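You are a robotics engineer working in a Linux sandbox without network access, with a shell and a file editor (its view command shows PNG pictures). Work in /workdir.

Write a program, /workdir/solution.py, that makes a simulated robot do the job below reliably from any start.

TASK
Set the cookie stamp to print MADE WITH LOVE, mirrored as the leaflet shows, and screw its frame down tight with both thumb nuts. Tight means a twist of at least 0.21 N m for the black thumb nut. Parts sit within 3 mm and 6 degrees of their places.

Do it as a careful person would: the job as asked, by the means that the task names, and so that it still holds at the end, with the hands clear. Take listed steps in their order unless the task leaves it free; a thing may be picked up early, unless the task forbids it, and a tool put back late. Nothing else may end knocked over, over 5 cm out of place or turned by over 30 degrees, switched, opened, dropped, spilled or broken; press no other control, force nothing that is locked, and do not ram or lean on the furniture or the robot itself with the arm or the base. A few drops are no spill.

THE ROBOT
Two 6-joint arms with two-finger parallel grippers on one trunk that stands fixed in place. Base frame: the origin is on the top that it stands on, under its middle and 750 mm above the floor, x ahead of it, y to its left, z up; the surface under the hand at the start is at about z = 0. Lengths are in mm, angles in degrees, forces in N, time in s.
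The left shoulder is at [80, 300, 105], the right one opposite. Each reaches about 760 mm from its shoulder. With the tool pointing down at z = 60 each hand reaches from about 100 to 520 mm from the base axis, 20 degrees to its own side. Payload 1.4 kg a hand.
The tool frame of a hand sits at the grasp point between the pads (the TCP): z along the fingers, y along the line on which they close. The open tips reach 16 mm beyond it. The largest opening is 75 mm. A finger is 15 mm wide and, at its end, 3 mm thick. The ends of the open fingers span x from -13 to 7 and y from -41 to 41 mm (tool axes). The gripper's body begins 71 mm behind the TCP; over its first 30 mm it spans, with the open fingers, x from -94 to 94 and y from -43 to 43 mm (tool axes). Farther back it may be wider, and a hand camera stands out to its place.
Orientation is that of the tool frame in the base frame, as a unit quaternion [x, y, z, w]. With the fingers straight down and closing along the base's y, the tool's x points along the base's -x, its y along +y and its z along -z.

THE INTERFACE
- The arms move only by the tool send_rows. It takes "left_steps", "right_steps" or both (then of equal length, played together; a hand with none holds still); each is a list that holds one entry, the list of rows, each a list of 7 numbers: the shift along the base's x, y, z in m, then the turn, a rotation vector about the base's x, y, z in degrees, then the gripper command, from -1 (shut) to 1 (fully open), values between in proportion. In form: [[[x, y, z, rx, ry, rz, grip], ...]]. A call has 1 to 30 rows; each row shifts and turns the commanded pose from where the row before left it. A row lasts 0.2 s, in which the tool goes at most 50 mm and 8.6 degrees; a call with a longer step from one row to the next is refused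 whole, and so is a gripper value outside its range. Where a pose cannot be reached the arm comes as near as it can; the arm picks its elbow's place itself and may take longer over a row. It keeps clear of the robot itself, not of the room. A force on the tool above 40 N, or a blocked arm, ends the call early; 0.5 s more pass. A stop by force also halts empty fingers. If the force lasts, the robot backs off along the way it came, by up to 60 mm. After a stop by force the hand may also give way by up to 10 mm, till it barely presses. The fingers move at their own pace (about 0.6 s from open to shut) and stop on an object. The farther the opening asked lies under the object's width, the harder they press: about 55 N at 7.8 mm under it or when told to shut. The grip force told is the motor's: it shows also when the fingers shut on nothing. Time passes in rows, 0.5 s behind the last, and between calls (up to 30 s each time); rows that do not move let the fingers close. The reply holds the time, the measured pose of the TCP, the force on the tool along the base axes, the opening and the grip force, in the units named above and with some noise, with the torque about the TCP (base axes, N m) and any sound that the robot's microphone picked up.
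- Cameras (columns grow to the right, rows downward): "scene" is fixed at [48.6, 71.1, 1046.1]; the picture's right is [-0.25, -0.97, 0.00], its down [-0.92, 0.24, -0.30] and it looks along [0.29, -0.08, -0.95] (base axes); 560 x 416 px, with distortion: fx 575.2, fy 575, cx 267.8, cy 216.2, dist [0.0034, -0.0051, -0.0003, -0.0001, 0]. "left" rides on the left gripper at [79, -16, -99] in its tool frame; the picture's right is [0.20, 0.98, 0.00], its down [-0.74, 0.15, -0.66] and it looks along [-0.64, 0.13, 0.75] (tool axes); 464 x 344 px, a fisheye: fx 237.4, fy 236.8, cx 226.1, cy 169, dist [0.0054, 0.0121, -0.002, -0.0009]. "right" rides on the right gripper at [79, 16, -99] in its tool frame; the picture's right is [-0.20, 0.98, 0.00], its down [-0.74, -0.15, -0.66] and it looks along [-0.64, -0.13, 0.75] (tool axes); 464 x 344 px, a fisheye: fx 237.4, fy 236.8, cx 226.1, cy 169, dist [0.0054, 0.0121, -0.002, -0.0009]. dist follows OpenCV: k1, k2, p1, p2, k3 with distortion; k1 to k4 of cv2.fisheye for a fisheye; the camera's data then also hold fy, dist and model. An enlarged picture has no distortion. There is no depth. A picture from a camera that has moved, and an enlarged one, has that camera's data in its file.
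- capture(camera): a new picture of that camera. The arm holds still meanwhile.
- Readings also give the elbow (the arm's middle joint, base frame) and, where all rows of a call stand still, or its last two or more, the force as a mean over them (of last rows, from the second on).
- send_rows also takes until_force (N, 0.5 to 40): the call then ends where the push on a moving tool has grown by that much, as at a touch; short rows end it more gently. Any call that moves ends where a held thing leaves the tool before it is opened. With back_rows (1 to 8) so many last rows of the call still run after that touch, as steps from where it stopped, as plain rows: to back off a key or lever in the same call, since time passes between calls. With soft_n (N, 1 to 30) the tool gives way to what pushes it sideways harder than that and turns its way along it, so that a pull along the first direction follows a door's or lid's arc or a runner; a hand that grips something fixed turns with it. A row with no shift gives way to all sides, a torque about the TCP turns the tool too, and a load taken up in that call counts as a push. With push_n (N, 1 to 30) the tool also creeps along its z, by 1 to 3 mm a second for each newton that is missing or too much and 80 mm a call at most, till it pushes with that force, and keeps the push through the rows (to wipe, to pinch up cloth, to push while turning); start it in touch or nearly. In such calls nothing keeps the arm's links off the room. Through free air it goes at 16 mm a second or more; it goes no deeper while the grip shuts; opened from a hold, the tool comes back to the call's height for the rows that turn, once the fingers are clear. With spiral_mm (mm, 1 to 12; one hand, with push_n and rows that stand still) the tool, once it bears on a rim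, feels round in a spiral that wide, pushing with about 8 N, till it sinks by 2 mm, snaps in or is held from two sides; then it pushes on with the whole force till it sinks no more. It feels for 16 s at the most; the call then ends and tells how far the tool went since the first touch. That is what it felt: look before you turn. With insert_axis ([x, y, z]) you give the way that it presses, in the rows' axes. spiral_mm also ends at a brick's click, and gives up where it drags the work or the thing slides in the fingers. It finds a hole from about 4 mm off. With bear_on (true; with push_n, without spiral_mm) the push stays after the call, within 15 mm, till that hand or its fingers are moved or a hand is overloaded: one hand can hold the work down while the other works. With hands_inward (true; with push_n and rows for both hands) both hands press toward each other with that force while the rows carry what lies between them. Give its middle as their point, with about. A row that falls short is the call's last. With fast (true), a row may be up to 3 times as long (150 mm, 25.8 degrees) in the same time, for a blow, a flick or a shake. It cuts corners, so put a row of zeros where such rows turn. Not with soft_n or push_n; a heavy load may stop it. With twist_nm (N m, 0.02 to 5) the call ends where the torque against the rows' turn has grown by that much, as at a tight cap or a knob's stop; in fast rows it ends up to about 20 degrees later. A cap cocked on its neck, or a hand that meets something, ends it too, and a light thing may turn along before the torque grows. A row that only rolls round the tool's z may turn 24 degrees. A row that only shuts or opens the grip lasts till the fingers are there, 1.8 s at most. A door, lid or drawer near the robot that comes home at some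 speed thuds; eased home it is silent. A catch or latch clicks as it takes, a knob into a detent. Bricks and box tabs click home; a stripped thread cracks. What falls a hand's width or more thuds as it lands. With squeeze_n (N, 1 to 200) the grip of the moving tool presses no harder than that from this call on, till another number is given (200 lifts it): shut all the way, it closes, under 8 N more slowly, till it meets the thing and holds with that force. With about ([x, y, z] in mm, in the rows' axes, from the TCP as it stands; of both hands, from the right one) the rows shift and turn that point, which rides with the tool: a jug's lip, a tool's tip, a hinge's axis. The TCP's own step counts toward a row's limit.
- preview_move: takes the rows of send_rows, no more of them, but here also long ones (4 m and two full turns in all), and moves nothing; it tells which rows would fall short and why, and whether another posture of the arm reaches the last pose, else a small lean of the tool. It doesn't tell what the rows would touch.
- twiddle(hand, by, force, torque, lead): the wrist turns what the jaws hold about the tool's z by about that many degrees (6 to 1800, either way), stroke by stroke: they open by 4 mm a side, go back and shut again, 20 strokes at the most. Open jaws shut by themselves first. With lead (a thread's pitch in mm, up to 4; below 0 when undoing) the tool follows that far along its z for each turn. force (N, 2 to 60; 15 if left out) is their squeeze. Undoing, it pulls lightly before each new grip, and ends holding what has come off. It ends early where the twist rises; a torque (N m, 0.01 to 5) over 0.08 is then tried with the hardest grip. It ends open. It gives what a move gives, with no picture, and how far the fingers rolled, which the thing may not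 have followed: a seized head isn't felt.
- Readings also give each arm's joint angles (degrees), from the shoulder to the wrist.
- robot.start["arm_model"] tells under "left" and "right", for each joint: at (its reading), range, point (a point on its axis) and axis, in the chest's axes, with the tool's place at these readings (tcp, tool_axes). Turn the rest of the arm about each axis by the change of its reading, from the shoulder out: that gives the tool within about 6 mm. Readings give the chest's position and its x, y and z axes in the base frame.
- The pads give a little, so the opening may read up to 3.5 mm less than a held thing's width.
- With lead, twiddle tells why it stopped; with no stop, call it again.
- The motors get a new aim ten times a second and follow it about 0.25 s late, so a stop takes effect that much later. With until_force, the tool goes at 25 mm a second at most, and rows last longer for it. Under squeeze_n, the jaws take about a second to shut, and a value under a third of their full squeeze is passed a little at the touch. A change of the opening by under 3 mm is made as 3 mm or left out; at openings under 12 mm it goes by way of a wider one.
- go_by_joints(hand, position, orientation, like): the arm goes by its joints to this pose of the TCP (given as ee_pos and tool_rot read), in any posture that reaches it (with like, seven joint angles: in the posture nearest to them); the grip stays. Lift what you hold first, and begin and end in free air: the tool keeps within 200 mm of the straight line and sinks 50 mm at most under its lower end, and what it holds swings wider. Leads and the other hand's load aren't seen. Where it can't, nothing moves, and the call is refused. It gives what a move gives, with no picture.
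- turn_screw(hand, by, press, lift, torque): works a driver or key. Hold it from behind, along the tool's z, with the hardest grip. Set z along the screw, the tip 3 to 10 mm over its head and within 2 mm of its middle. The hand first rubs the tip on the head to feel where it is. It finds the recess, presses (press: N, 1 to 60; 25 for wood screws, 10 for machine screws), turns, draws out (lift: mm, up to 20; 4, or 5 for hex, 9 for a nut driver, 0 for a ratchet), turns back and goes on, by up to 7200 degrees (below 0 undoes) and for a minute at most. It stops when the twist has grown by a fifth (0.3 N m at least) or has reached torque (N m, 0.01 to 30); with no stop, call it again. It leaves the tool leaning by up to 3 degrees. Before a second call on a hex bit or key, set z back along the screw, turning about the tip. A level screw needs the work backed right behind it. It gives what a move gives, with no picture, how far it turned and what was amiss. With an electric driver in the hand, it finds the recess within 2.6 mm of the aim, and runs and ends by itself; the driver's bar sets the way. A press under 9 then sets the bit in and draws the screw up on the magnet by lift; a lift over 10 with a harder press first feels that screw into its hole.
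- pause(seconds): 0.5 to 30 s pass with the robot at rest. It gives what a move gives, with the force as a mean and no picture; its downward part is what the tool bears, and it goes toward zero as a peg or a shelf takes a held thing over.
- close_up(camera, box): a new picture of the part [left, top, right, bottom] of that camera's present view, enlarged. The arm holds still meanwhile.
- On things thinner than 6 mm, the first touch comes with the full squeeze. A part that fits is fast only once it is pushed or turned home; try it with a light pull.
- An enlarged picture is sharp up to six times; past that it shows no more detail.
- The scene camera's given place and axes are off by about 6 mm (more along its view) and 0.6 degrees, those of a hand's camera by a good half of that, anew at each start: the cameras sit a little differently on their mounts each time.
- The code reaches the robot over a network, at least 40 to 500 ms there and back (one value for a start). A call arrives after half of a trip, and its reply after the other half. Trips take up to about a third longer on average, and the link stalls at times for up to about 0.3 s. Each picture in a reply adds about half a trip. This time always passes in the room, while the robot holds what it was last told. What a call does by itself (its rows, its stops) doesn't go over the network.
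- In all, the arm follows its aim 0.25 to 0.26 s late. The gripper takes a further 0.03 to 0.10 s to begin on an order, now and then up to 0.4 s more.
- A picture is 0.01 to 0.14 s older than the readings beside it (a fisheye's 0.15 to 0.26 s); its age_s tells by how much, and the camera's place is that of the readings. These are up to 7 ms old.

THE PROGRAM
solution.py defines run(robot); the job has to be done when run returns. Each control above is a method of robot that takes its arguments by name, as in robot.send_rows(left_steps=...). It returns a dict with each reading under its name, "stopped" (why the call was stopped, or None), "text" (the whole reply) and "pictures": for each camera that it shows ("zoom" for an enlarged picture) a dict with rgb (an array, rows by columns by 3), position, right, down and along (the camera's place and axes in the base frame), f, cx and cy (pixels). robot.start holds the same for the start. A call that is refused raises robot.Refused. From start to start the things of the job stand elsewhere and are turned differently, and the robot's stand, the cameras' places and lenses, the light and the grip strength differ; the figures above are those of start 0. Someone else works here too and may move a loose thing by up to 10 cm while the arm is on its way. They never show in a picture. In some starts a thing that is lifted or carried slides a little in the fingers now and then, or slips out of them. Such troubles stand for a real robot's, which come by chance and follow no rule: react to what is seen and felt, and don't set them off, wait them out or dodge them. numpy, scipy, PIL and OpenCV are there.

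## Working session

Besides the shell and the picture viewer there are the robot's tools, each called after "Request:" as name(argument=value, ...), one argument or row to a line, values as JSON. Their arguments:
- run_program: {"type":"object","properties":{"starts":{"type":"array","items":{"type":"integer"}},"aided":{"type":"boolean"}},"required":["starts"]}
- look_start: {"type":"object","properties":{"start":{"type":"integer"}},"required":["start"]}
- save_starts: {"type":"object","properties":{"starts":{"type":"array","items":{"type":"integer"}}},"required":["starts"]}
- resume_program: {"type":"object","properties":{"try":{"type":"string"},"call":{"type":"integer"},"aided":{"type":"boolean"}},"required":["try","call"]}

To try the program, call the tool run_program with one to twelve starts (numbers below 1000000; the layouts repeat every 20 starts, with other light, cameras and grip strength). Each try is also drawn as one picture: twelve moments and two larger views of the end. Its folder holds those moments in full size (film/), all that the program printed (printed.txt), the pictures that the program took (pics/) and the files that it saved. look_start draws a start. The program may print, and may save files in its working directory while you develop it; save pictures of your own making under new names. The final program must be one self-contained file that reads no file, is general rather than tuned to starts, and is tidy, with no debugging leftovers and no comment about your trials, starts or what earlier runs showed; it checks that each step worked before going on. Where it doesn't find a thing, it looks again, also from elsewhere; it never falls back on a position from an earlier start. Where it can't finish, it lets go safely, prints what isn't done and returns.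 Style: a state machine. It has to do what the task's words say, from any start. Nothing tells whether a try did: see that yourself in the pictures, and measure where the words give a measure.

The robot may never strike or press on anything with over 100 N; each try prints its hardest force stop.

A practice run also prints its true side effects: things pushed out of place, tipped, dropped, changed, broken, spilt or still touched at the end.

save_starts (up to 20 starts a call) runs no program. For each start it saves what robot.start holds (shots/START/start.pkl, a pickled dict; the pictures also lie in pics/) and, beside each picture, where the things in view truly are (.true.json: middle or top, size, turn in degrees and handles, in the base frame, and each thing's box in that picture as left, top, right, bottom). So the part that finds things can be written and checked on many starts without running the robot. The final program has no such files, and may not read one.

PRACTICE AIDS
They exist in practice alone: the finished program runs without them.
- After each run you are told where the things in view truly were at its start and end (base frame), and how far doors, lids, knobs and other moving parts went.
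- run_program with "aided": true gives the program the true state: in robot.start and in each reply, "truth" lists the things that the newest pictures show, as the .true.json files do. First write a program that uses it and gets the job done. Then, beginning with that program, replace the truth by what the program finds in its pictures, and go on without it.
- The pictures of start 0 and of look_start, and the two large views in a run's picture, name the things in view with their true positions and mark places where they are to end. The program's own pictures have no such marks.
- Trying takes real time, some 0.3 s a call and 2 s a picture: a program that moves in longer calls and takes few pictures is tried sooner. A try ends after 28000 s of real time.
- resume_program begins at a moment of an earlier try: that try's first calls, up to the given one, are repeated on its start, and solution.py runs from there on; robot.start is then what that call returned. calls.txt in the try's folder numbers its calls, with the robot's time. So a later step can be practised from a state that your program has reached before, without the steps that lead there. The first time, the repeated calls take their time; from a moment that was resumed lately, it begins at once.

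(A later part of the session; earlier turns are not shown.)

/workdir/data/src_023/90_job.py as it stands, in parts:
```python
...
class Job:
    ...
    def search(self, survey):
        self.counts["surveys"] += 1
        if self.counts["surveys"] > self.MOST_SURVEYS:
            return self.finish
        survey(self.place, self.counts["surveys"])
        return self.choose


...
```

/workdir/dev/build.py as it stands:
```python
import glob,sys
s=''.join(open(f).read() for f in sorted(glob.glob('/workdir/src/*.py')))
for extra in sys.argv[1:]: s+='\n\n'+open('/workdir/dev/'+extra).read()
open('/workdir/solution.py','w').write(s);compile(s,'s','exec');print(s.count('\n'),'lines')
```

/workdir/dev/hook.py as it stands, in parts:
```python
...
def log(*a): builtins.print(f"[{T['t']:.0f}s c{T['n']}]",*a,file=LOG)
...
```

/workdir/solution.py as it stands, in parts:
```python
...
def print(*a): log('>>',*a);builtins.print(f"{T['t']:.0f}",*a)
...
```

View /workdir/runs/023_start102/film.png

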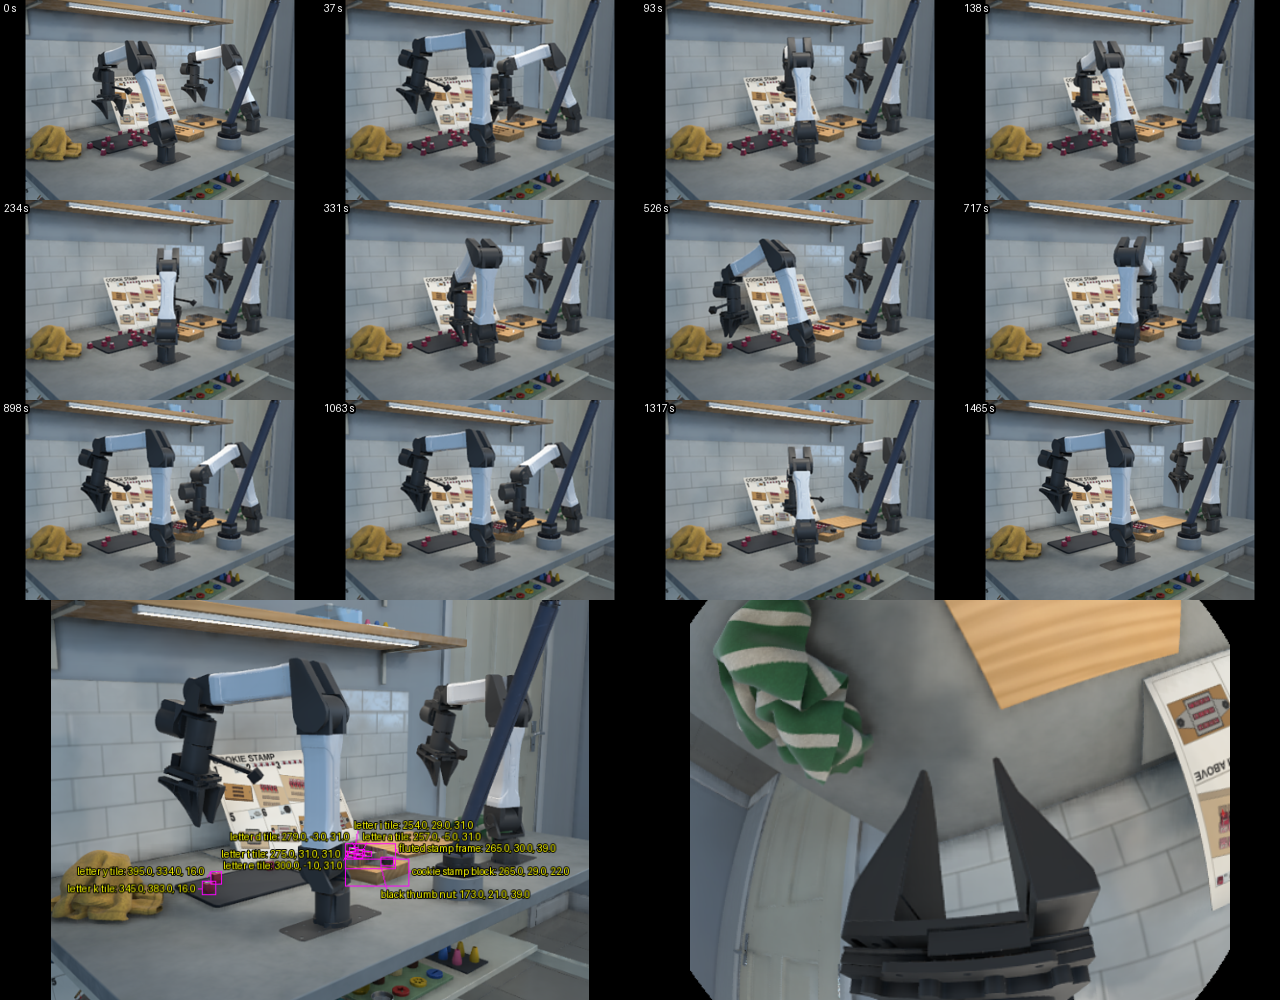

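```bash
cd /workdir && ls runs/023_start102/pics | head -5; ls runs/023_start102/pics | wc -l; ls view | head -60 | tr '\n' ' '; python - <<'EOF'
import sys; sys.path.insert(0,'/workdir/dev')
import pickle,re,numpy as np,cv2
ims=[]
for run in ('023_start102','023_start113'):
    ns=[int(re.search(r'fit#(\d+)',l).group(1)) for l in open(f'/workdir/runs/{run}/log.txt') if 'fit#' in l and ' block ' in l][:19]
    for n in (ns[2],ns[6],ns[13]):
        d=pickle.load(open(f'/workdir/runs/{run}/fits/{n}.pkl','rb'));ims.append(cv2.resize(d[0][0]['rgb'],(464,464)))
cv2.imwrite('/workdir/view/b.png',np.vstack([np.hstack(ims[:3]),np.hstack(ims[3:])])[...,::-1])
EOF
```

```text
000_left.json
000_left.png
000_right.json
000_right.png
000_scene.json
542
a.png b.png m0.png m1.png m2.png m3.png s0.png z.png z2.png 
```

View /workdir/view/b.png

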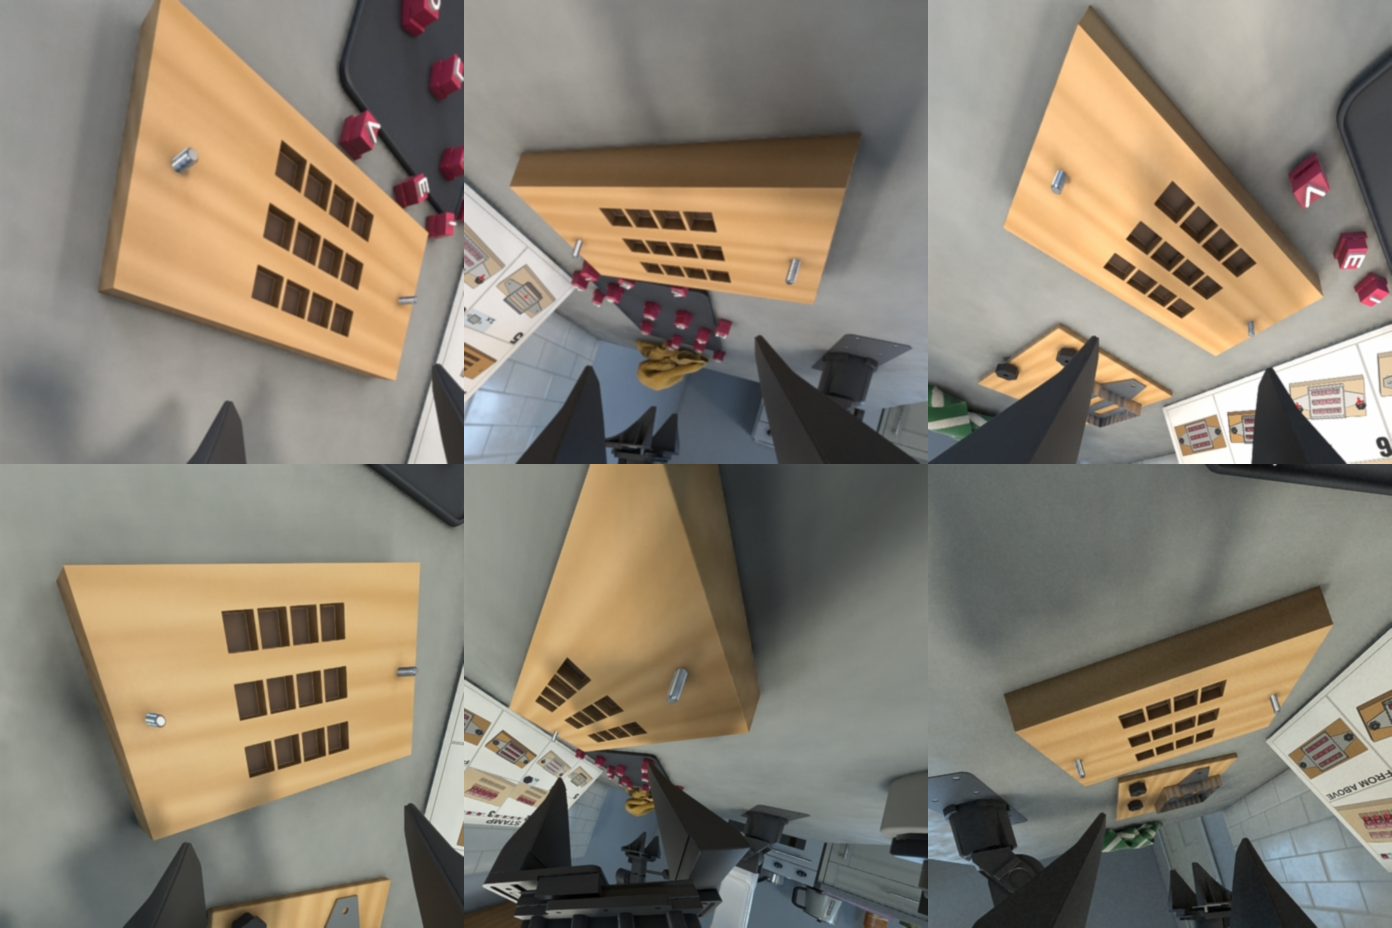

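```bash
cd /workdir && python dev/build.py && grep -nE "open\(|pickle|/workdir|truth|import os|log\(\"|hook" solution.py; python -c "import solution; print(solution.run)" && rm -rf __pycache__ && md5sum solution.py && cp solution.py data/solution_final_024.py && ls runs | grep -E "start(121|123|124|127|130|135|136|139|128|132|126|138)$"; tail -3 runs/023_start102/calls.txt | cut -c1-200
```

```text
2294 lines
<function run at 0x7f461285fce0>
7acb53a3021a129456e2c9544eb80404  solution.py
727 1458.6 s close_up
728 1463.1 s send_rows
729 1464.7 s send_rows
```

Request:
run_program(
  starts=[121,123,124,127,130,135,136,139,128,132,126,138],
)

```text
start 121: the program ran to its end; ended at 1903 s after 928 calls; force stops 0; side effects: none; picture: runs/024_start121/film.png
truly, at the start (base frame, mm): cookie stamp block middle [271.0, -105.0, 22.0], turned 53.0 degrees; letter m tile middle [448.0, 258.0, 12.0], turned -1.0 degrees; letter a tile middle [353.0, 252.0, 16.0], turned 94.0 degrees; letter d tile middle [445.0, 160.0, 12.0], turned 101.0 degrees; letter e tile middle [388.0, 127.0, 16.0], turned -179.0 degrees; letter m tile middle [246.0, 182.0, 12.0], turned 16.0 degrees; letter i tile middle [247.0, 325.0, 12.0], turned -124.0 degrees; letter t tile middle [328.0, 203.0, 16.0], turned 98.0 degrees; letter h tile middle [379.0, 182.0, 16.0], turned 34.0 degrees; letter l tile middle [277.0, 87.0, 16.0], turned 56.0 degrees; letter o tile middle [308.0, 335.0, 12.0], turned 1.0 degrees; letter v tile middle [342.0, 162.0, 16.0], turned 93.0 degrees; letter e tile middle [279.0, 147.0, 16.0], turned -70.0 degrees; fluted stamp frame middle [382.0, -383.0, 21.0], turned -96.0 degrees; black thumb nut middle [280.0, -307.0, 18.0], turned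 65.0 degrees; black thumb nut middle [267.0, -485.0, 18.0], turned -56.0 degrees
truly, at the end (base frame, mm): cookie stamp block middle [271.0, -108.0, 22.0], turned 52.0 degrees; letter m tile middle [277.0, -154.0, 31.0], turned -128.0 degrees; letter a tile middle [291.0, -137.0, 31.0], turned -128.0 degrees; letter d tile middle [304.0, -120.0, 31.0], turned -128.0 degrees; letter e tile middle [264.0, -61.0, 31.0], turned -128.0 degrees; letter m tile middle [251.0, -133.0, 31.0], turned 52.0 degrees; letter i tile middle [264.0, -116.0, 31.0], turned 52.0 degrees; letter t tile middle [278.0, -99.0, 31.0], turned -129.0 degrees; letter h tile middle [291.0, -82.0, 31.0], turned 52.0 degrees; letter l tile middle [224.0, -112.0, 31.0], turned -128.0 degrees; letter o tile middle [237.0, -95.0, 31.0], turned -128.0 degrees; letter v tile middle [250.0, -78.0, 31.0], turned -128.0 degrees; letter e tile middle [317.0, -104.0, 31.0], turned -128.0 degrees; fluted stamp frame middle [271.0, -107.0, 39.0], turned -128.0 degrees; black thumb nut middle [328.0, -36.0, 38.0], turned 81.0 degrees; black thumb nut middle [214.0, -180.0, 39.0], turned -62.0 degrees
The tile E is on the block.
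The tile D is on the block.
The tile A is on the block.
The tile M is on the block.
Setback: the fingers closed to 0.0 mm on the tile H.
Setback: the tile H is not where it was.
The tile H is on the block.
The tile T is on the block.
The tile I is on the block.
The tile M is on the block.
The tile E is on the block.
The tile V is on the block.
The tile O is on the block.
The tile L is on the block.
The frame is on the block.
The thumb nut is on the block.
The thumb nut is tight.
The thumb nut is on the block.
Setback: the thumb nut is not where it was.
The thumb nut is tight.
The stamp is set and screwed down.

start 123: the program ran to its end; ended at 1647 s after 809 calls; force stops 0; side effects: none; picture: runs/024_start123/film.png
truly, at the start (base frame, mm): cookie stamp block middle [256.0, -96.0, 22.0], turned -177.0 degrees; letter m tile middle [445.0, 222.0, 16.0], turned 44.0 degrees; letter a tile middle [442.0, 186.0, 16.0], turned 11.0 degrees; letter d tile middle [330.0, 148.0, 16.0], turned 54.0 degrees; letter e tile middle [258.0, 166.0, 16.0], turned -133.0 degrees; letter m tile middle [420.0, 136.0, 16.0], turned -26.0 degrees; letter i tile middle [265.0, 326.0, 12.0], turned 140.0 degrees; letter t tile middle [318.0, 209.0, 16.0], turned -40.0 degrees; letter h tile middle [426.0, 271.0, 16.0], turned 84.0 degrees; letter l tile middle [249.0, 271.0, 16.0], turned 160.0 degrees; letter o tile middle [360.0, 197.0, 16.0], turned 165.0 degrees; letter v tile middle [242.0, 39.0, 12.0], turned 84.0 degrees; letter e tile middle [247.0, 181.0, 16.0], turned 49.0 degrees; fluted stamp frame middle [379.0, -353.0, 21.0], turned -87.0 degrees; black thumb nut middle [301.0, -424.0, 18.0], turned 92.0 degrees; black thumb nut middle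 [272.0, -264.0, 18.0], turned -179.0 degrees
truly, at the end (base frame, mm): cookie stamp block middle [255.0, -97.0, 22.0], turned -176.0 degrees; letter m tile middle [226.0, -133.0, 31.0], turned -176.0 degrees; letter a tile middle [247.0, -132.0, 31.0], turned -176.0 degrees; letter d tile middle [268.0, -130.0, 31.0], turned -176.0 degrees; letter e tile middle [285.0, -61.0, 31.0], turned -176.0 degrees; letter m tile middle [223.0, -99.0, 31.0], turned 4.0 degrees; letter i tile middle [245.0, -98.0, 31.0], turned 4.0 degrees; letter t tile middle [266.0, -96.0, 31.0], turned -176.0 degrees; letter h tile middle [287.0, -95.0, 31.0], turned -175.0 degrees; letter l tile middle [220.0, -65.0, 31.0], turned -176.0 degrees; letter o tile middle [242.0, -64.0, 31.0], turned -176.0 degrees; letter v tile middle [263.0, -62.0, 31.0], turned -176.0 degrees; letter e tile middle [290.0, -129.0, 31.0], turned -176.0 degrees; fluted stamp frame middle [256.0, -97.0, 39.0], turned -176.0 degrees; black thumb nut middle [164.0, -104.0, 39.0], turned 47.0 degrees; black thumb nut middle [347.0, -90.0, 39.0], turned 52.0 degrees
Setback: the tile E needs another grasp.
The tile E is on the block.
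The tile D is on the block.
The tile A is on the block.
The tile M is on the block.
The tile H is on the block.
The tile T is on the block.
The tile I is on the block.
The tile M is on the block.
The tile E is on the block.
The tile V is on the block.
The tile O is on the block.
The tile L is on the block.
The frame is on the block.
The thumb nut is on the block.
The thumb nut is tight.
The thumb nut is on the block.
The thumb nut is tight.
The stamp is set and screwed down.

start 124: the program ran to its end; ended at 2007 s after 991 calls; force stops 0; side effects: none; picture: runs/024_start124/film.png
truly, at the start (base frame, mm): cookie stamp block middle [378.0, -101.0, 22.0], turned -91.0 degrees; letter m tile middle [344.0, 233.0, 16.0], turned -41.0 degrees; letter a tile middle [294.0, 159.0, 12.0], turned 160.0 degrees; letter d tile middle [345.0, 353.0, 9.0], turned -114.0 degrees; letter e tile middle [439.0, 286.0, 16.0], turned 22.0 degrees; letter m tile middle [444.0, 126.0, 16.0], turned 12.0 degrees; letter i tile middle [390.0, 136.0, 16.0], turned 98.0 degrees; letter t tile middle [384.0, 188.0, 16.0], turned -131.0 degrees; letter h tile middle [384.0, 36.0, 12.0], turned -18.0 degrees; letter l tile middle [328.0, 273.0, 16.0], turned -45.0 degrees; letter o tile middle [495.0, 277.0, 12.0], turned 106.0 degrees; letter v tile middle [293.0, 115.0, 12.0], turned -178.0 degrees; letter e tile middle [299.0, 335.0, 12.0], turned -63.0 degrees; fluted stamp frame middle [435.0, -365.0, 21.0], turned -87.0 degrees; black thumb nut middle [301.0, -368.0, 18.0], turned 153.0 degrees; black thumb nut middle [346.0, -436.0, 18.0], turned 28.0 degrees
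truly, at the end (base frame, mm): cookie stamp block middle [378.0, -101.0, 22.0], turned -91.0 degrees; letter m tile middle [377.0, -134.0, 31.0], turned 89.0 degrees; letter a tile middle [412.0, -113.0, 31.0], turned -91.0 degrees; letter d tile middle [412.0, -92.0, 31.0], turned -91.0 degrees; letter e tile middle [345.0, -68.0, 31.0], turned -91.0 degrees; letter m tile middle [411.0, -134.0, 31.0], turned -92.0 degrees; letter i tile middle [378.0, -112.0, 31.0], turned 89.0 degrees; letter t tile middle [378.0, -91.0, 31.0], turned -91.0 degrees; letter h tile middle [379.0, -69.0, 31.0], turned -91.0 degrees; letter l tile middle [343.0, -132.0, 31.0], turned -91.0 degrees; letter o tile middle [344.0, -111.0, 31.0], turned 89.0 degrees; letter v tile middle [345.0, -90.0, 31.0], turned -91.0 degrees; fluted stamp frame middle [378.0, -101.0, 39.0], turned -91.0 degrees; black thumb nut middle [380.0, -9.0, 39.0], turned 130.0 degrees; black thumb nut middle [376.0, -193.0, 39.0], turned 12.0 degrees; stamp parts board middle [398.0, -367.0, 5.0], turned -87.0 degrees
The tile E is on the block.
The tile A is on the block.
The tile M is on the block.
Setback: the fingers do not get around the tile with its letter hidden.
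Setback: the fingers do not get around the tile with its letter hidden.
Setback: the tile with its letter hidden needs another grasp.
The tile D is on the block.
The tile H is on the block.
The tile T is on the block.
The tile I is on the block.
The tile M is on the block.
The tile E is on the block.
The tile V is on the block.
The tile O is on the block.
The tile L is on the block.
The frame is on the block.
The thumb nut is on the block.
The thumb nut is tight.
The thumb nut is on the block.
The thumb nut is tight.
The stamp is set and screwed down.

start 127: the program ran to its end; ended at 2054 s after 944 calls; force stops 0; side effects: none; picture: runs/024_start127/film.png
truly, at the start (base frame, mm): cookie stamp block middle [306.0, -100.0, 22.0], turned -149.0 degrees; letter m tile middle [497.0, 142.0, 12.0], turned -58.0 degrees; letter a tile middle [416.0, 134.0, 16.0], turned 154.0 degrees; letter d tile middle [337.0, 27.0, 12.0], turned 130.0 degrees; letter e tile middle [292.0, 291.0, 12.0], turned -119.0 degrees; letter m tile middle [408.0, 334.0, 12.0], turned -158.0 degrees; letter i tile middle [361.0, 152.0, 16.0], turned 167.0 degrees; letter t tile middle [431.0, 267.0, 16.0], turned -103.0 degrees; letter h tile middle [431.0, 176.0, 16.0], turned 139.0 degrees; letter l tile middle [393.0, 67.0, 16.0], turned 27.0 degrees; letter o tile middle [382.0, 205.0, 16.0], turned 27.0 degrees; letter v tile middle [504.0, 79.0, 12.0], turned 161.0 degrees; letter e tile middle [322.0, 115.0, 16.0], turned -2.0 degrees; fluted stamp frame middle [414.0, -357.0, 21.0], turned -94.0 degrees; black thumb nut middle [304.0, -259.0, 18.0], turned -166.0 degrees; black thumb nut middle [294.0, -366.0, 18.0], turned -118.0 degrees
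truly, at the end (base frame, mm): cookie stamp block middle [306.0, -102.0, 22.0], turned -150.0 degrees; letter m tile middle [278.0, -119.0, 31.0], turned 30.0 degrees; letter a tile middle [314.0, -137.0, 31.0], turned -149.0 degrees; letter d tile middle [332.0, -126.0, 31.0], turned -149.0 degrees; letter e tile middle [351.0, -115.0, 31.0], turned -150.0 degrees; letter m tile middle [295.0, -148.0, 31.0], turned -150.0 degrees; letter i tile middle [297.0, -108.0, 31.0], turned 30.0 degrees; letter t tile middle [315.0, -97.0, 31.0], turned -150.0 degrees; letter h tile middle [334.0, -86.0, 31.0], turned 31.0 degrees; letter l tile middle [261.0, -89.0, 31.0], turned -150.0 degrees; letter o tile middle [280.0, -79.0, 31.0], turned -150.0 degrees; letter v tile middle [298.0, -68.0, 31.0], turned -150.0 degrees; letter e tile middle [316.0, -57.0, 31.0], turned -150.0 degrees; fluted stamp frame middle [305.0, -103.0, 39.0], turned 31.0 degrees; black thumb nut middle [227.0, -149.0, 39.0], turned -105.0 degrees; black thumb nut middle [385.0, -56.0, 39.0], turned -79.0 degrees
The tile E is on the block.
The tile D is on the block.
The tile A is on the block.
The tile M is on the block.
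The tile H is on the block.
The tile T is on the block.
The tile I is on the block.
Setback: the fingers do not get around the tile M.
The tile M is on the block.
The tile E is on the block.
The tile V is on the block.
The tile O is on the block.
The tile L is on the block.
The frame is on the block.
Setback: the thumb nut is not where it was.
The thumb nut is on the block.
The thumb nut is tight.
The thumb nut is on the block.
The thumb nut is tight.
The stamp is set and screwed down.

start 130: the program ran to its end; ended at 1778 s after 798 calls; force stops 0; side effects: none; picture: runs/024_start130/film.png
truly, at the start (base frame, mm): cookie stamp block middle [371.0, -91.0, 22.0], turned -41.0 degrees; letter m tile middle [387.0, 211.0, 16.0], turned -36.0 degrees; letter a tile middle [326.0, 203.0, 16.0], turned -18.0 degrees; letter d tile middle [294.0, 101.0, 12.0], turned -130.0 degrees; letter e tile middle [478.0, 168.0, 16.0], turned 8.0 degrees; letter m tile middle [384.0, 168.0, 16.0], turned 22.0 degrees; letter i tile middle [486.0, 321.0, 12.0], turned -72.0 degrees; letter t tile middle [425.0, 163.0, 16.0], turned 78.0 degrees; letter h tile middle [415.0, 117.0, 16.0], turned 101.0 degrees; letter l tile middle [333.0, 255.0, 16.0], turned -50.0 degrees; letter o tile middle [437.0, 256.0, 16.0], turned -44.0 degrees; letter v tile middle [445.0, 59.0, 16.0], turned -84.0 degrees; letter e tile middle [488.0, 105.0, 16.0], turned -117.0 degrees; fluted stamp frame middle [430.0, -359.0, 21.0], turned -87.0 degrees; black thumb nut middle [320.0, -265.0, 18.0], turned 85.0 degrees; black thumb nut middle [317.0, -439.0, 18.0], turned 154.0 degrees
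truly, at the end (base frame, mm): cookie stamp block middle [370.0, -91.0, 22.0], turned -42.0 degrees; letter m tile middle [417.0, -88.0, 31.0], turned -42.0 degrees; letter a tile middle [401.0, -73.0, 31.0], turned -41.0 degrees; letter d tile middle [384.0, -59.0, 31.0], turned -41.0 degrees; letter e tile middle [368.0, -45.0, 31.0], turned -41.0 degrees; letter m tile middle [394.0, -113.0, 31.0], turned 139.0 degrees; letter i tile middle [378.0, -99.0, 31.0], turned -41.0 degrees; letter t tile middle [362.0, -84.0, 31.0], turned -42.0 degrees; letter h tile middle [346.0, -70.0, 31.0], turned 139.0 degrees; letter l tile middle [371.0, -138.0, 31.0], turned -41.0 degrees; letter o tile middle [355.0, -124.0, 31.0], turned -41.0 degrees; letter v tile middle [339.0, -110.0, 31.0], turned -41.0 degrees; letter e tile middle [323.0, -96.0, 31.0], turned -41.0 degrees; fluted stamp frame middle [371.0, -91.0, 39.0], turned -41.0 degrees; black thumb nut middle [301.0, -30.0, 39.0], turned 57.0 degrees; black thumb nut middle [439.0, -152.0, 39.0], turned -177.0 degrees
The tile E is on the block.
The tile D is on the block.
The tile A is on the block.
The tile M is on the block.
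The tile H is on the block.
The tile T is on the block.
The tile I is on the block.
The tile M is on the block.
The tile E is on the block.
The tile V is on the block.
The tile O is on the block.
The tile L is on the block.
The frame is on the block.
The thumb nut is on the block.
The thumb nut is tight.
The thumb nut is on the block.
The thumb nut is tight.
The stamp is set and screwed down.

start 135: the program ran to its end; ended at 1972 s after 933 calls; force stops 0; side effects: none; picture: runs/024_start135/film.png
truly, at the start (base frame, mm): cookie stamp block middle [373.0, -160.0, 22.0], turned -80.0 degrees; letter m tile middle [494.0, 146.0, 12.0], turned -108.0 degrees; letter a tile middle [292.0, 88.0, 12.0], turned -103.0 degrees; letter d tile middle [347.0, 204.0, 16.0], turned 134.0 degrees; letter e tile middle [459.0, 286.0, 12.0], turned -149.0 degrees; letter m tile middle [456.0, -13.0, 12.0], turned -19.0 degrees; letter i tile middle [294.0, 149.0, 12.0], turned -124.0 degrees; letter t tile middle [395.0, 37.0, 16.0], turned -90.0 degrees; letter h tile middle [328.0, 41.0, 16.0], turned -121.0 degrees; letter l tile middle [333.0, 254.0, 16.0], turned -158.0 degrees; letter o tile middle [413.0, 187.0, 16.0], turned 83.0 degrees; letter v tile middle [459.0, 74.0, 16.0], turned 92.0 degrees; letter e tile middle [361.0, 121.0, 16.0], turned 178.0 degrees; fluted stamp frame middle [432.0, -415.0, 21.0], turned -90.0 degrees; black thumb nut middle [313.0, -458.0, 18.0], turned -59.0 degrees; black thumb nut middle [284.0, -315.0, 10.0], turned 147.0 degrees
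truly, at the end (base frame, mm): cookie stamp block middle [373.0, -161.0, 22.0], turned -81.0 degrees; letter m tile middle [411.0, -188.0, 31.0], turned -81.0 degrees; letter a tile middle [408.0, -166.0, 31.0], turned -81.0 degrees; letter d tile middle [404.0, -145.0, 31.0], turned -81.0 degrees; letter e tile middle [401.0, -124.0, 31.0], turned -81.0 degrees; letter m tile middle [378.0, -193.0, 31.0], turned 99.0 degrees; letter i tile middle [375.0, -172.0, 31.0], turned -81.0 degrees; letter t tile middle [371.0, -151.0, 31.0], turned -81.0 degrees; letter h tile middle [368.0, -129.0, 31.0], turned -81.0 degrees; letter l tile middle [344.0, -198.0, 31.0], turned -81.0 degrees; letter o tile middle [341.0, -177.0, 31.0], turned 99.0 degrees; letter v tile middle [338.0, -156.0, 31.0], turned -81.0 degrees; letter e tile middle [334.0, -135.0, 31.0], turned -81.0 degrees; fluted stamp frame middle [373.0, -162.0, 39.0], turned -81.0 degrees; black thumb nut middle [388.0, -252.0, 39.0], turned -38.0 degrees; black thumb nut middle [358.0, -70.0, 39.0], turned -69.0 degrees
The tile E is on the block.
The tile D is on the block.
The tile A is on the block.
The tile M is on the block.
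The tile H is on the block.
The tile T is on the block.
The tile I is on the block.
The tile M is on the block.
The tile E is on the block.
The tile V is on the block.
The tile O is on the block.
Setback: the left arm stopped in row 20 (left hand): the held thing left the tool.
The tile L has slipped out of the fingers.
The tile L is on the block.
The frame is on the block.
The thumb nut is on the block.
The thumb nut is tight.
The thumb nut is on the block.
The thumb nut is tight.
The stamp is set and screwed down.

start 136: the program ran to its end; ended at 2337 s after 964 calls; force stops 0; side effects: none; picture: runs/024_start136/film.png
truly, at the start (base frame, mm): cookie stamp block middle [412.0, -10.0, 22.0], turned -85.0 degrees; letter m tile middle [329.0, 273.0, 16.0], turned -112.0 degrees; letter a tile middle [377.0, 340.0, 16.0], turned -113.0 degrees; letter d tile middle [496.0, 200.0, 12.0], turned -85.0 degrees; letter e tile middle [294.0, 375.0, 12.0], turned 20.0 degrees; letter m tile middle [350.0, 137.0, 12.0], turned -144.0 degrees; letter i tile middle [293.0, 164.0, 12.0], turned -178.0 degrees; letter t tile middle [421.0, 230.0, 16.0], turned 133.0 degrees; letter h tile middle [495.0, 306.0, 12.0], turned -10.0 degrees; letter l tile middle [335.0, 179.0, 16.0], turned -11.0 degrees; letter o tile middle [488.0, 444.0, 12.0], turned -159.0 degrees; letter v tile middle [363.0, 385.0, 16.0], turned -177.0 degrees; letter e tile middle [376.0, 205.0, 16.0], turned 5.0 degrees; fluted stamp frame middle [498.0, -314.0, 20.0], turned 22.0 degrees; black thumb nut middle [299.0, -139.0, 10.0], turned 90.0 degrees; black thumb nut middle [313.0, -337.0, 18.0], turned 43.0 degrees
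truly, at the end (base frame, mm): cookie stamp block middle [411.0, -9.0, 22.0], turned -85.0 degrees; letter m tile middle [447.0, -38.0, 31.0], turned -85.0 degrees; letter a tile middle [445.0, -17.0, 31.0], turned -85.0 degrees; letter d tile middle [443.0, 5.0, 31.0], turned -85.0 degrees; letter e tile middle [442.0, 26.0, 31.0], turned -85.0 degrees; letter m tile middle [414.0, -41.0, 31.0], turned 95.0 degrees; letter i tile middle [412.0, -20.0, 31.0], turned -85.0 degrees; letter t tile middle [410.0, 2.0, 31.0], turned -85.0 degrees; letter h tile middle [408.0, 23.0, 31.0], turned -85.0 degrees; letter l tile middle [380.0, -44.0, 31.0], turned -85.0 degrees; letter o tile middle [378.0, -22.0, 31.0], turned 95.0 degrees; letter v tile middle [376.0, -1.0, 31.0], turned -85.0 degrees; letter e tile middle [374.0, 21.0, 31.0], turned -85.0 degrees; fluted stamp frame middle [411.0, -10.0, 39.0], turned 95.0 degrees; black thumb nut middle [403.0, 83.0, 39.0], turned -162.0 degrees; black thumb nut middle [419.0, -101.0, 39.0], turned 47.0 degrees
The tile E is on the block.
The tile D is on the block.
The tile A is on the block.
The tile M is on the block.
The tile H is on the block.
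The tile T is on the block.
The tile I is on the block.
The tile M is on the block.
Setback: something lies where the table was free.
The tile E is on the block.
The tile V is on the block.
The tile O is on the block.
Setback: the tile L is not where it was.
The tile L is on the block.
Setback: the frame does not sit right.
Setback: the frame does not come off the block.
Setback: the frame is in its place after all.
The thumb nut is on the block.
The thumb nut is tight.
The thumb nut is on the block.
The thumb nut is tight.
The stamp is set and screwed down.

start 139: the program ran to its end; ended at 1922 s after 886 calls; force stops 0; side effects: none; picture: runs/024_start139/film.png
truly, at the start (base frame, mm): cookie stamp block middle [274.0, -131.0, 22.0], turned -170.0 degrees; letter m tile middle [344.0, 335.0, 12.0], turned 1.0 degrees; letter a tile middle [256.0, 225.0, 16.0], turned -63.0 degrees; letter d tile middle [307.0, 242.0, 16.0], turned -145.0 degrees; letter e tile middle [287.0, 293.0, 16.0], turned 60.0 degrees; letter m tile middle [445.0, 81.0, 12.0], turned -90.0 degrees; letter i tile middle [447.0, 221.0, 12.0], turned -100.0 degrees; letter t tile middle [445.0, 282.0, 12.0], turned 21.0 degrees; letter h tile middle [245.0, 333.0, 12.0], turned -93.0 degrees; letter l tile middle [440.0, 144.0, 12.0], turned 81.0 degrees; letter o tile middle [260.0, 157.0, 16.0], turned -8.0 degrees; letter v tile middle [424.0, 39.0, 12.0], turned 53.0 degrees; letter e tile middle [299.0, 124.0, 16.0], turned 171.0 degrees; fluted stamp frame middle [382.0, -365.0, 21.0], turned -90.0 degrees; black thumb nut middle [292.0, -420.0, 18.0], turned 81.0 degrees; black thumb nut middle [243.0, -242.0, 12.0], turned 142.0 degrees
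truly, at the end (base frame, mm): cookie stamp block middle [270.0, -133.0, 22.0], turned -170.0 degrees; letter m tile middle [245.0, -172.0, 31.0], turned -170.0 degrees; letter a tile middle [266.0, -168.0, 31.0], turned -170.0 degrees; letter d tile middle [287.0, -164.0, 31.0], turned -169.0 degrees; letter e tile middle [308.0, -160.0, 31.0], turned -170.0 degrees; letter m tile middle [239.0, -138.0, 31.0], turned 10.0 degrees; letter i tile middle [260.0, -135.0, 31.0], turned 10.0 degrees; letter t tile middle [281.0, -131.0, 31.0], turned -170.0 degrees; letter h tile middle [302.0, -127.0, 31.0], turned -170.0 degrees; letter l tile middle [233.0, -105.0, 31.0], turned -170.0 degrees; letter o tile middle [254.0, -101.0, 31.0], turned -170.0 degrees; letter v tile middle [275.0, -97.0, 31.0], turned -170.0 degrees; letter e tile middle [296.0, -94.0, 31.0], turned -170.0 degrees; fluted stamp frame middle [270.0, -133.0, 39.0], turned -169.0 degrees; black thumb nut middle [361.0, -117.0, 39.0], turned 51.0 degrees; black thumb nut middle [180.0, -149.0, 39.0], turned -125.0 degrees
The tile E is on the block.
The tile D is on the block.
Setback: the tile A is not where it was.
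The tile A is on the block.
The tile M is on the block.
The tile H is on the block.
Setback: the left arm does not reach the pose.
Setback: the left arm does not reach the pose.
The tile T is on the block.
The tile I is on the block.
The tile M is on the block.
The tile E is on the block.
The tile V is on the block.
The tile O is on the block.
The tile L is on the block.
The frame is on the block.
The thumb nut is on the block.
The thumb nut is tight.
The thumb nut is on the block.
The thumb nut is tight.
The stamp is set and screwed down.

start 128: the program ran to its end; ended at 2037 s after 881 calls; force stops 0; side effects: none; picture: runs/024_start128/film.png
truly, at the start (base frame, mm): cookie stamp block middle [311.0, 5.0, 22.0], turned -166.0 degrees; letter m tile middle [497.0, 244.0, 12.0], turned -150.0 degrees; letter a tile middle [345.0, 334.0, 16.0], turned -90.0 degrees; letter d tile middle [515.0, 322.0, 9.0], turned 173.0 degrees; letter e tile middle [343.0, 401.0, 16.0], turned 25.0 degrees; letter m tile middle [364.0, 108.0, 8.0], turned 173.0 degrees; letter i tile middle [420.0, 137.0, 12.0], turned -179.0 degrees; letter t tile middle [456.0, 279.0, 16.0], turned 140.0 degrees; letter h tile middle [335.0, 228.0, 16.0], turned 48.0 degrees; letter l tile middle [443.0, 386.0, 16.0], turned -22.0 degrees; letter o tile middle [394.0, 298.0, 16.0], turned -134.0 degrees; letter v tile middle [495.0, 157.0, 12.0], turned 31.0 degrees; letter e tile middle [292.0, 350.0, 12.0], turned 70.0 degrees; fluted stamp frame middle [428.0, -285.0, 21.0], turned -96.0 degrees; black thumb nut middle [284.0, -209.0, 8.0], turned -109.0 degrees; black thumb nut middle [339.0, -323.0, 18.0], turned 94.0 degrees
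truly, at the end (base frame, mm): cookie stamp block middle [311.0, 6.0, 22.0], turned -166.0 degrees; letter m tile middle [287.0, -35.0, 31.0], turned -166.0 degrees; letter a tile middle [308.0, -30.0, 31.0], turned -166.0 degrees; letter d tile middle [329.0, -25.0, 31.0], turned -166.0 degrees; letter e tile middle [350.0, -20.0, 31.0], turned -166.0 degrees; letter m tile middle [279.0, -2.0, 31.0], turned 14.0 degrees; letter i tile middle [300.0, 3.0, 31.0], turned -166.0 degrees; letter t tile middle [321.0, 8.0, 31.0], turned -166.0 degrees; letter h tile middle [342.0, 13.0, 31.0], turned 14.0 degrees; letter l tile middle [271.0, 31.0, 31.0], turned -166.0 degrees; letter o tile middle [292.0, 36.0, 31.0], turned -166.0 degrees; letter v tile middle [313.0, 41.0, 31.0], turned -166.0 degrees; letter e tile middle [334.0, 46.0, 31.0], turned -166.0 degrees; fluted stamp frame middle [311.0, 5.0, 39.0], turned -166.0 degrees; black thumb nut middle [400.0, 28.0, 39.0], turned 25.0 degrees; black thumb nut middle [221.0, -16.0, 39.0], turned 55.0 degrees
The tile E is on the block.
The tile A is on the block.
The tile M is on the block.
The tile D is on the block.
The tile H is on the block.
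The tile T is on the block.
The tile I is on the block.
The tile M is on the block.
The tile E is on the block.
The tile V is on the block.
The tile O is on the block.
The tile L is on the block.
The frame is on the block.
The thumb nut is on the block.
The thumb nut is tight.
The thumb nut is on the block.
The thumb nut is tight.
The stamp is set and screwed down.

start 132: the program ran to its end; ended at 2075 s after 958 calls; force stops 0; side effects: none; picture: runs/024_start132/film.png
truly, at the start (base frame, mm): cookie stamp block middle [395.0, 39.0, 22.0], turned -89.0 degrees; letter m tile middle [327.0, 325.0, 16.0], turned 44.0 degrees; letter a tile middle [351.0, 418.0, 16.0], turned 106.0 degrees; letter d tile middle [497.0, 218.0, 12.0], turned 7.0 degrees; letter e tile middle [442.0, 442.0, 16.0], turned -1.0 degrees; letter m tile middle [386.0, 327.0, 16.0], turned -110.0 degrees; letter i tile middle [294.0, 266.0, 12.0], turned 118.0 degrees; letter t tile middle [498.0, 343.0, 12.0], turned -128.0 degrees; letter h tile middle [278.0, 444.0, 9.0], turned -4.0 degrees; letter l tile middle [303.0, 186.0, 12.0], turned 100.0 degrees; letter o tile middle [516.0, 469.0, 9.0], turned 177.0 degrees; letter v tile middle [433.0, 327.0, 16.0], turned 34.0 degrees; letter e tile middle [440.0, 280.0, 16.0], turned -149.0 degrees; fluted stamp frame middle [438.0, -224.0, 21.0], turned -89.0 degrees; black thumb nut middle [287.0, -150.0, 11.0], turned 81.0 degrees; black thumb nut middle [350.0, -278.0, 18.0], turned -8.0 degrees
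truly, at the end (base frame, mm): cookie stamp block middle [397.0, 39.0, 22.0], turned -88.0 degrees; letter m tile middle [431.0, 8.0, 31.0], turned -88.0 degrees; letter a tile middle [431.0, 30.0, 31.0], turned -88.0 degrees; letter d tile middle [430.0, 51.0, 31.0], turned -88.0 degrees; letter e tile middle [362.0, 71.0, 31.0], turned -88.0 degrees; letter m tile middle [398.0, 7.0, 31.0], turned 92.0 degrees; letter i tile middle [397.0, 29.0, 31.0], turned 92.0 degrees; letter t tile middle [396.0, 50.0, 31.0], turned -89.0 degrees; letter h tile middle [396.0, 72.0, 31.0], turned -89.0 degrees; letter l tile middle [363.0, 6.0, 31.0], turned -88.0 degrees; letter o tile middle [363.0, 28.0, 31.0], turned -88.0 degrees; letter v tile middle [363.0, 50.0, 31.0], turned -88.0 degrees; letter e tile middle [430.0, 73.0, 31.0], turned -89.0 degrees; fluted stamp frame middle [397.0, 39.0, 39.0], turned 91.0 degrees; black thumb nut middle [394.0, 131.0, 39.0], turned 19.0 degrees; black thumb nut middle [399.0, -53.0, 39.0], turned -80.0 degrees
The tile E is on the block.
The tile D is on the block.
The tile A is on the block.
The tile M is on the block.
The tile T is on the block.
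The tile I is on the block.
The tile M is on the block.
The tile H is on the block.
The tile E is on the block.
The tile V is on the block.
The tile L is on the block.
Setback: the fingers do not get around the tile with its letter hidden.
Setback: the fingers do not get around the tile with its letter hidden.
The tile O is on the block.
The frame is on the block.
The thumb nut is on the block.
The thumb nut is tight.
Setback: the thumb nut is not seen in the fingers.
The thumb nut is on the block.
The thumb nut is tight.
The stamp is set and screwed down.

start 126: the program ran to its end; ended at 2191 s after 1032 calls; force stops 0; side effects: none; picture: runs/024_start126/film.png
truly, at the start (base frame, mm): cookie stamp block middle [423.0, -56.0, 22.0], turned -99.0 degrees; letter m tile middle [338.0, 324.0, 16.0], turned -154.0 degrees; letter a tile middle [293.0, 297.0, 12.0], turned -135.0 degrees; letter d tile middle [523.0, 242.0, 8.0], turned 94.0 degrees; letter e tile middle [496.0, 349.0, 12.0], turned -131.0 degrees; letter m tile middle [455.0, 316.0, 16.0], turned -88.0 degrees; letter i tile middle [395.0, 235.0, 16.0], turned -90.0 degrees; letter t tile middle [432.0, 253.0, 16.0], turned 82.0 degrees; letter h tile middle [380.0, 196.0, 16.0], turned -78.0 degrees; letter l tile middle [490.0, 93.0, 12.0], turned -107.0 degrees; letter o tile middle [334.0, 153.0, 16.0], turned -142.0 degrees; letter v tile middle [334.0, 194.0, 16.0], turned -113.0 degrees; letter e tile middle [363.0, 384.0, 12.0], turned 88.0 degrees; fluted stamp frame middle [499.0, -344.0, 21.0], turned -3.0 degrees; black thumb nut middle [327.0, -231.0, 18.0], turned -10.0 degrees; black thumb nut middle [294.0, -319.0, 12.0], turned -51.0 degrees
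truly, at the end (base frame, mm): cookie stamp block middle [420.0, -52.0, 22.0], turned -98.0 degrees; letter m tile middle [449.0, -89.0, 31.0], turned -97.0 degrees; letter a tile middle [452.0, -68.0, 31.0], turned -98.0 degrees; letter d tile middle [455.0, -46.0, 31.0], turned -98.0 degrees; letter e tile middle [390.0, -16.0, 31.0], turned -98.0 degrees; letter m tile middle [416.0, -84.0, 31.0], turned 82.0 degrees; letter i tile middle [418.0, -63.0, 31.0], turned -98.0 degrees; letter t tile middle [421.0, -42.0, 31.0], turned -98.0 degrees; letter h tile middle [424.0, -20.0, 31.0], turned -98.0 degrees; letter l tile middle [382.0, -79.0, 31.0], turned -98.0 degrees; letter o tile middle [385.0, -59.0, 31.0], turned -98.0 degrees; letter v tile middle [388.0, -37.0, 31.0], turned -98.0 degrees; letter e tile middle [458.0, -25.0, 31.0], turned -98.0 degrees; fluted stamp frame middle [419.0, -53.0, 39.0], turned 82.0 degrees; black thumb nut middle [432.0, 39.0, 39.0], turned 158.0 degrees; black thumb nut middle [408.0, -143.0, 39.0], turned -89.0 degrees
The tile E is on the block.
The tile A is on the block.
The tile M is on the block.
The tile D is on the block.
The tile H is on the block.
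The tile T is on the block.
The tile I is on the block.
The tile M is on the block.
The tile E is on the block.
The tile V is on the block.
Setback: the fingers do not get around the tile O.
The tile O is on the block.
The tile L is on the block.
The frame is on the block.
The thumb nut is on the block.
The thumb nut is tight.
The thumb nut is on the block.
The thumb nut is tight.
The stamp is set and screwed down.

start 138: the program ran to its end; ended at 1742 s after 844 calls; force stops 0; side effects: none; picture: runs/024_start138/film.png
truly, at the start (base frame, mm): cookie stamp block middle [351.0, -44.0, 22.0], turned 13.0 degrees; letter m tile middle [415.0, 243.0, 16.0], turned 44.0 degrees; letter a tile middle [394.0, 300.0, 16.0], turned -159.0 degrees; letter d tile middle [436.0, 176.0, 16.0], turned -64.0 degrees; letter e tile middle [324.0, 337.0, 16.0], turned 139.0 degrees; letter m tile middle [493.0, 365.0, 12.0], turned 10.0 degrees; letter i tile middle [509.0, 225.0, 9.0], turned 3.0 degrees; letter t tile middle [394.0, 175.0, 16.0], turned -44.0 degrees; letter h tile middle [292.0, 109.0, 12.0], turned 129.0 degrees; letter l tile middle [389.0, 86.0, 12.0], turned 34.0 degrees; letter o tile middle [323.0, 167.0, 16.0], turned -145.0 degrees; letter v tile middle [294.0, 222.0, 12.0], turned 66.0 degrees; letter e tile middle [392.0, 383.0, 12.0], turned 160.0 degrees; fluted stamp frame middle [503.0, -357.0, 20.0], turned 168.0 degrees; black thumb nut middle [313.0, -273.0, 18.0], turned 40.0 degrees; black thumb nut middle [298.0, -214.0, 13.0], turned -81.0 degrees
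truly, at the end (base frame, mm): cookie stamp block middle [351.0, -47.0, 22.0], turned 11.0 degrees; letter m tile middle [319.0, -53.0, 31.0], turned 11.0 degrees; letter a tile middle [346.0, -82.0, 31.0], turned -169.0 degrees; letter d tile middle [368.0, -78.0, 31.0], turned -169.0 degrees; letter e tile middle [388.0, -74.0, 31.0], turned -169.0 degrees; letter m tile middle [325.0, -86.0, 31.0], turned -169.0 degrees; letter i tile middle [340.0, -48.0, 31.0], turned 11.0 degrees; letter t tile middle [361.0, -44.0, 31.0], turned -169.0 degrees; letter h tile middle [382.0, -40.0, 31.0], turned -169.0 degrees; letter l tile middle [313.0, -19.0, 31.0], turned -169.0 degrees; letter o tile middle [333.0, -15.0, 31.0], turned -169.0 degrees; letter v tile middle [355.0, -11.0, 31.0], turned -169.0 degrees; letter e tile middle [376.0, -7.0, 31.0], turned -169.0 degrees; fluted stamp frame middle [350.0, -46.0, 39.0], turned -169.0 degrees; black thumb nut middle [441.0, -29.0, 39.0], turned 112.0 degrees; black thumb nut middle [260.0, -64.0, 39.0], turned -129.0 degrees
The tile E is on the block.
The tile D is on the block.
The tile A is on the block.
The tile M is on the block.
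The tile H is on the block.
The tile T is on the block.
The tile M is on the block.
The tile I is on the block.
The tile E is on the block.
The tile V is on the block.
The tile O is on the block.
The tile L is on the block.
The frame is on the block.
The thumb nut is on the block.
The thumb nut is tight.
The thumb nut is on the block.
The thumb nut is tight.
The stamp is set and screwed down.
```

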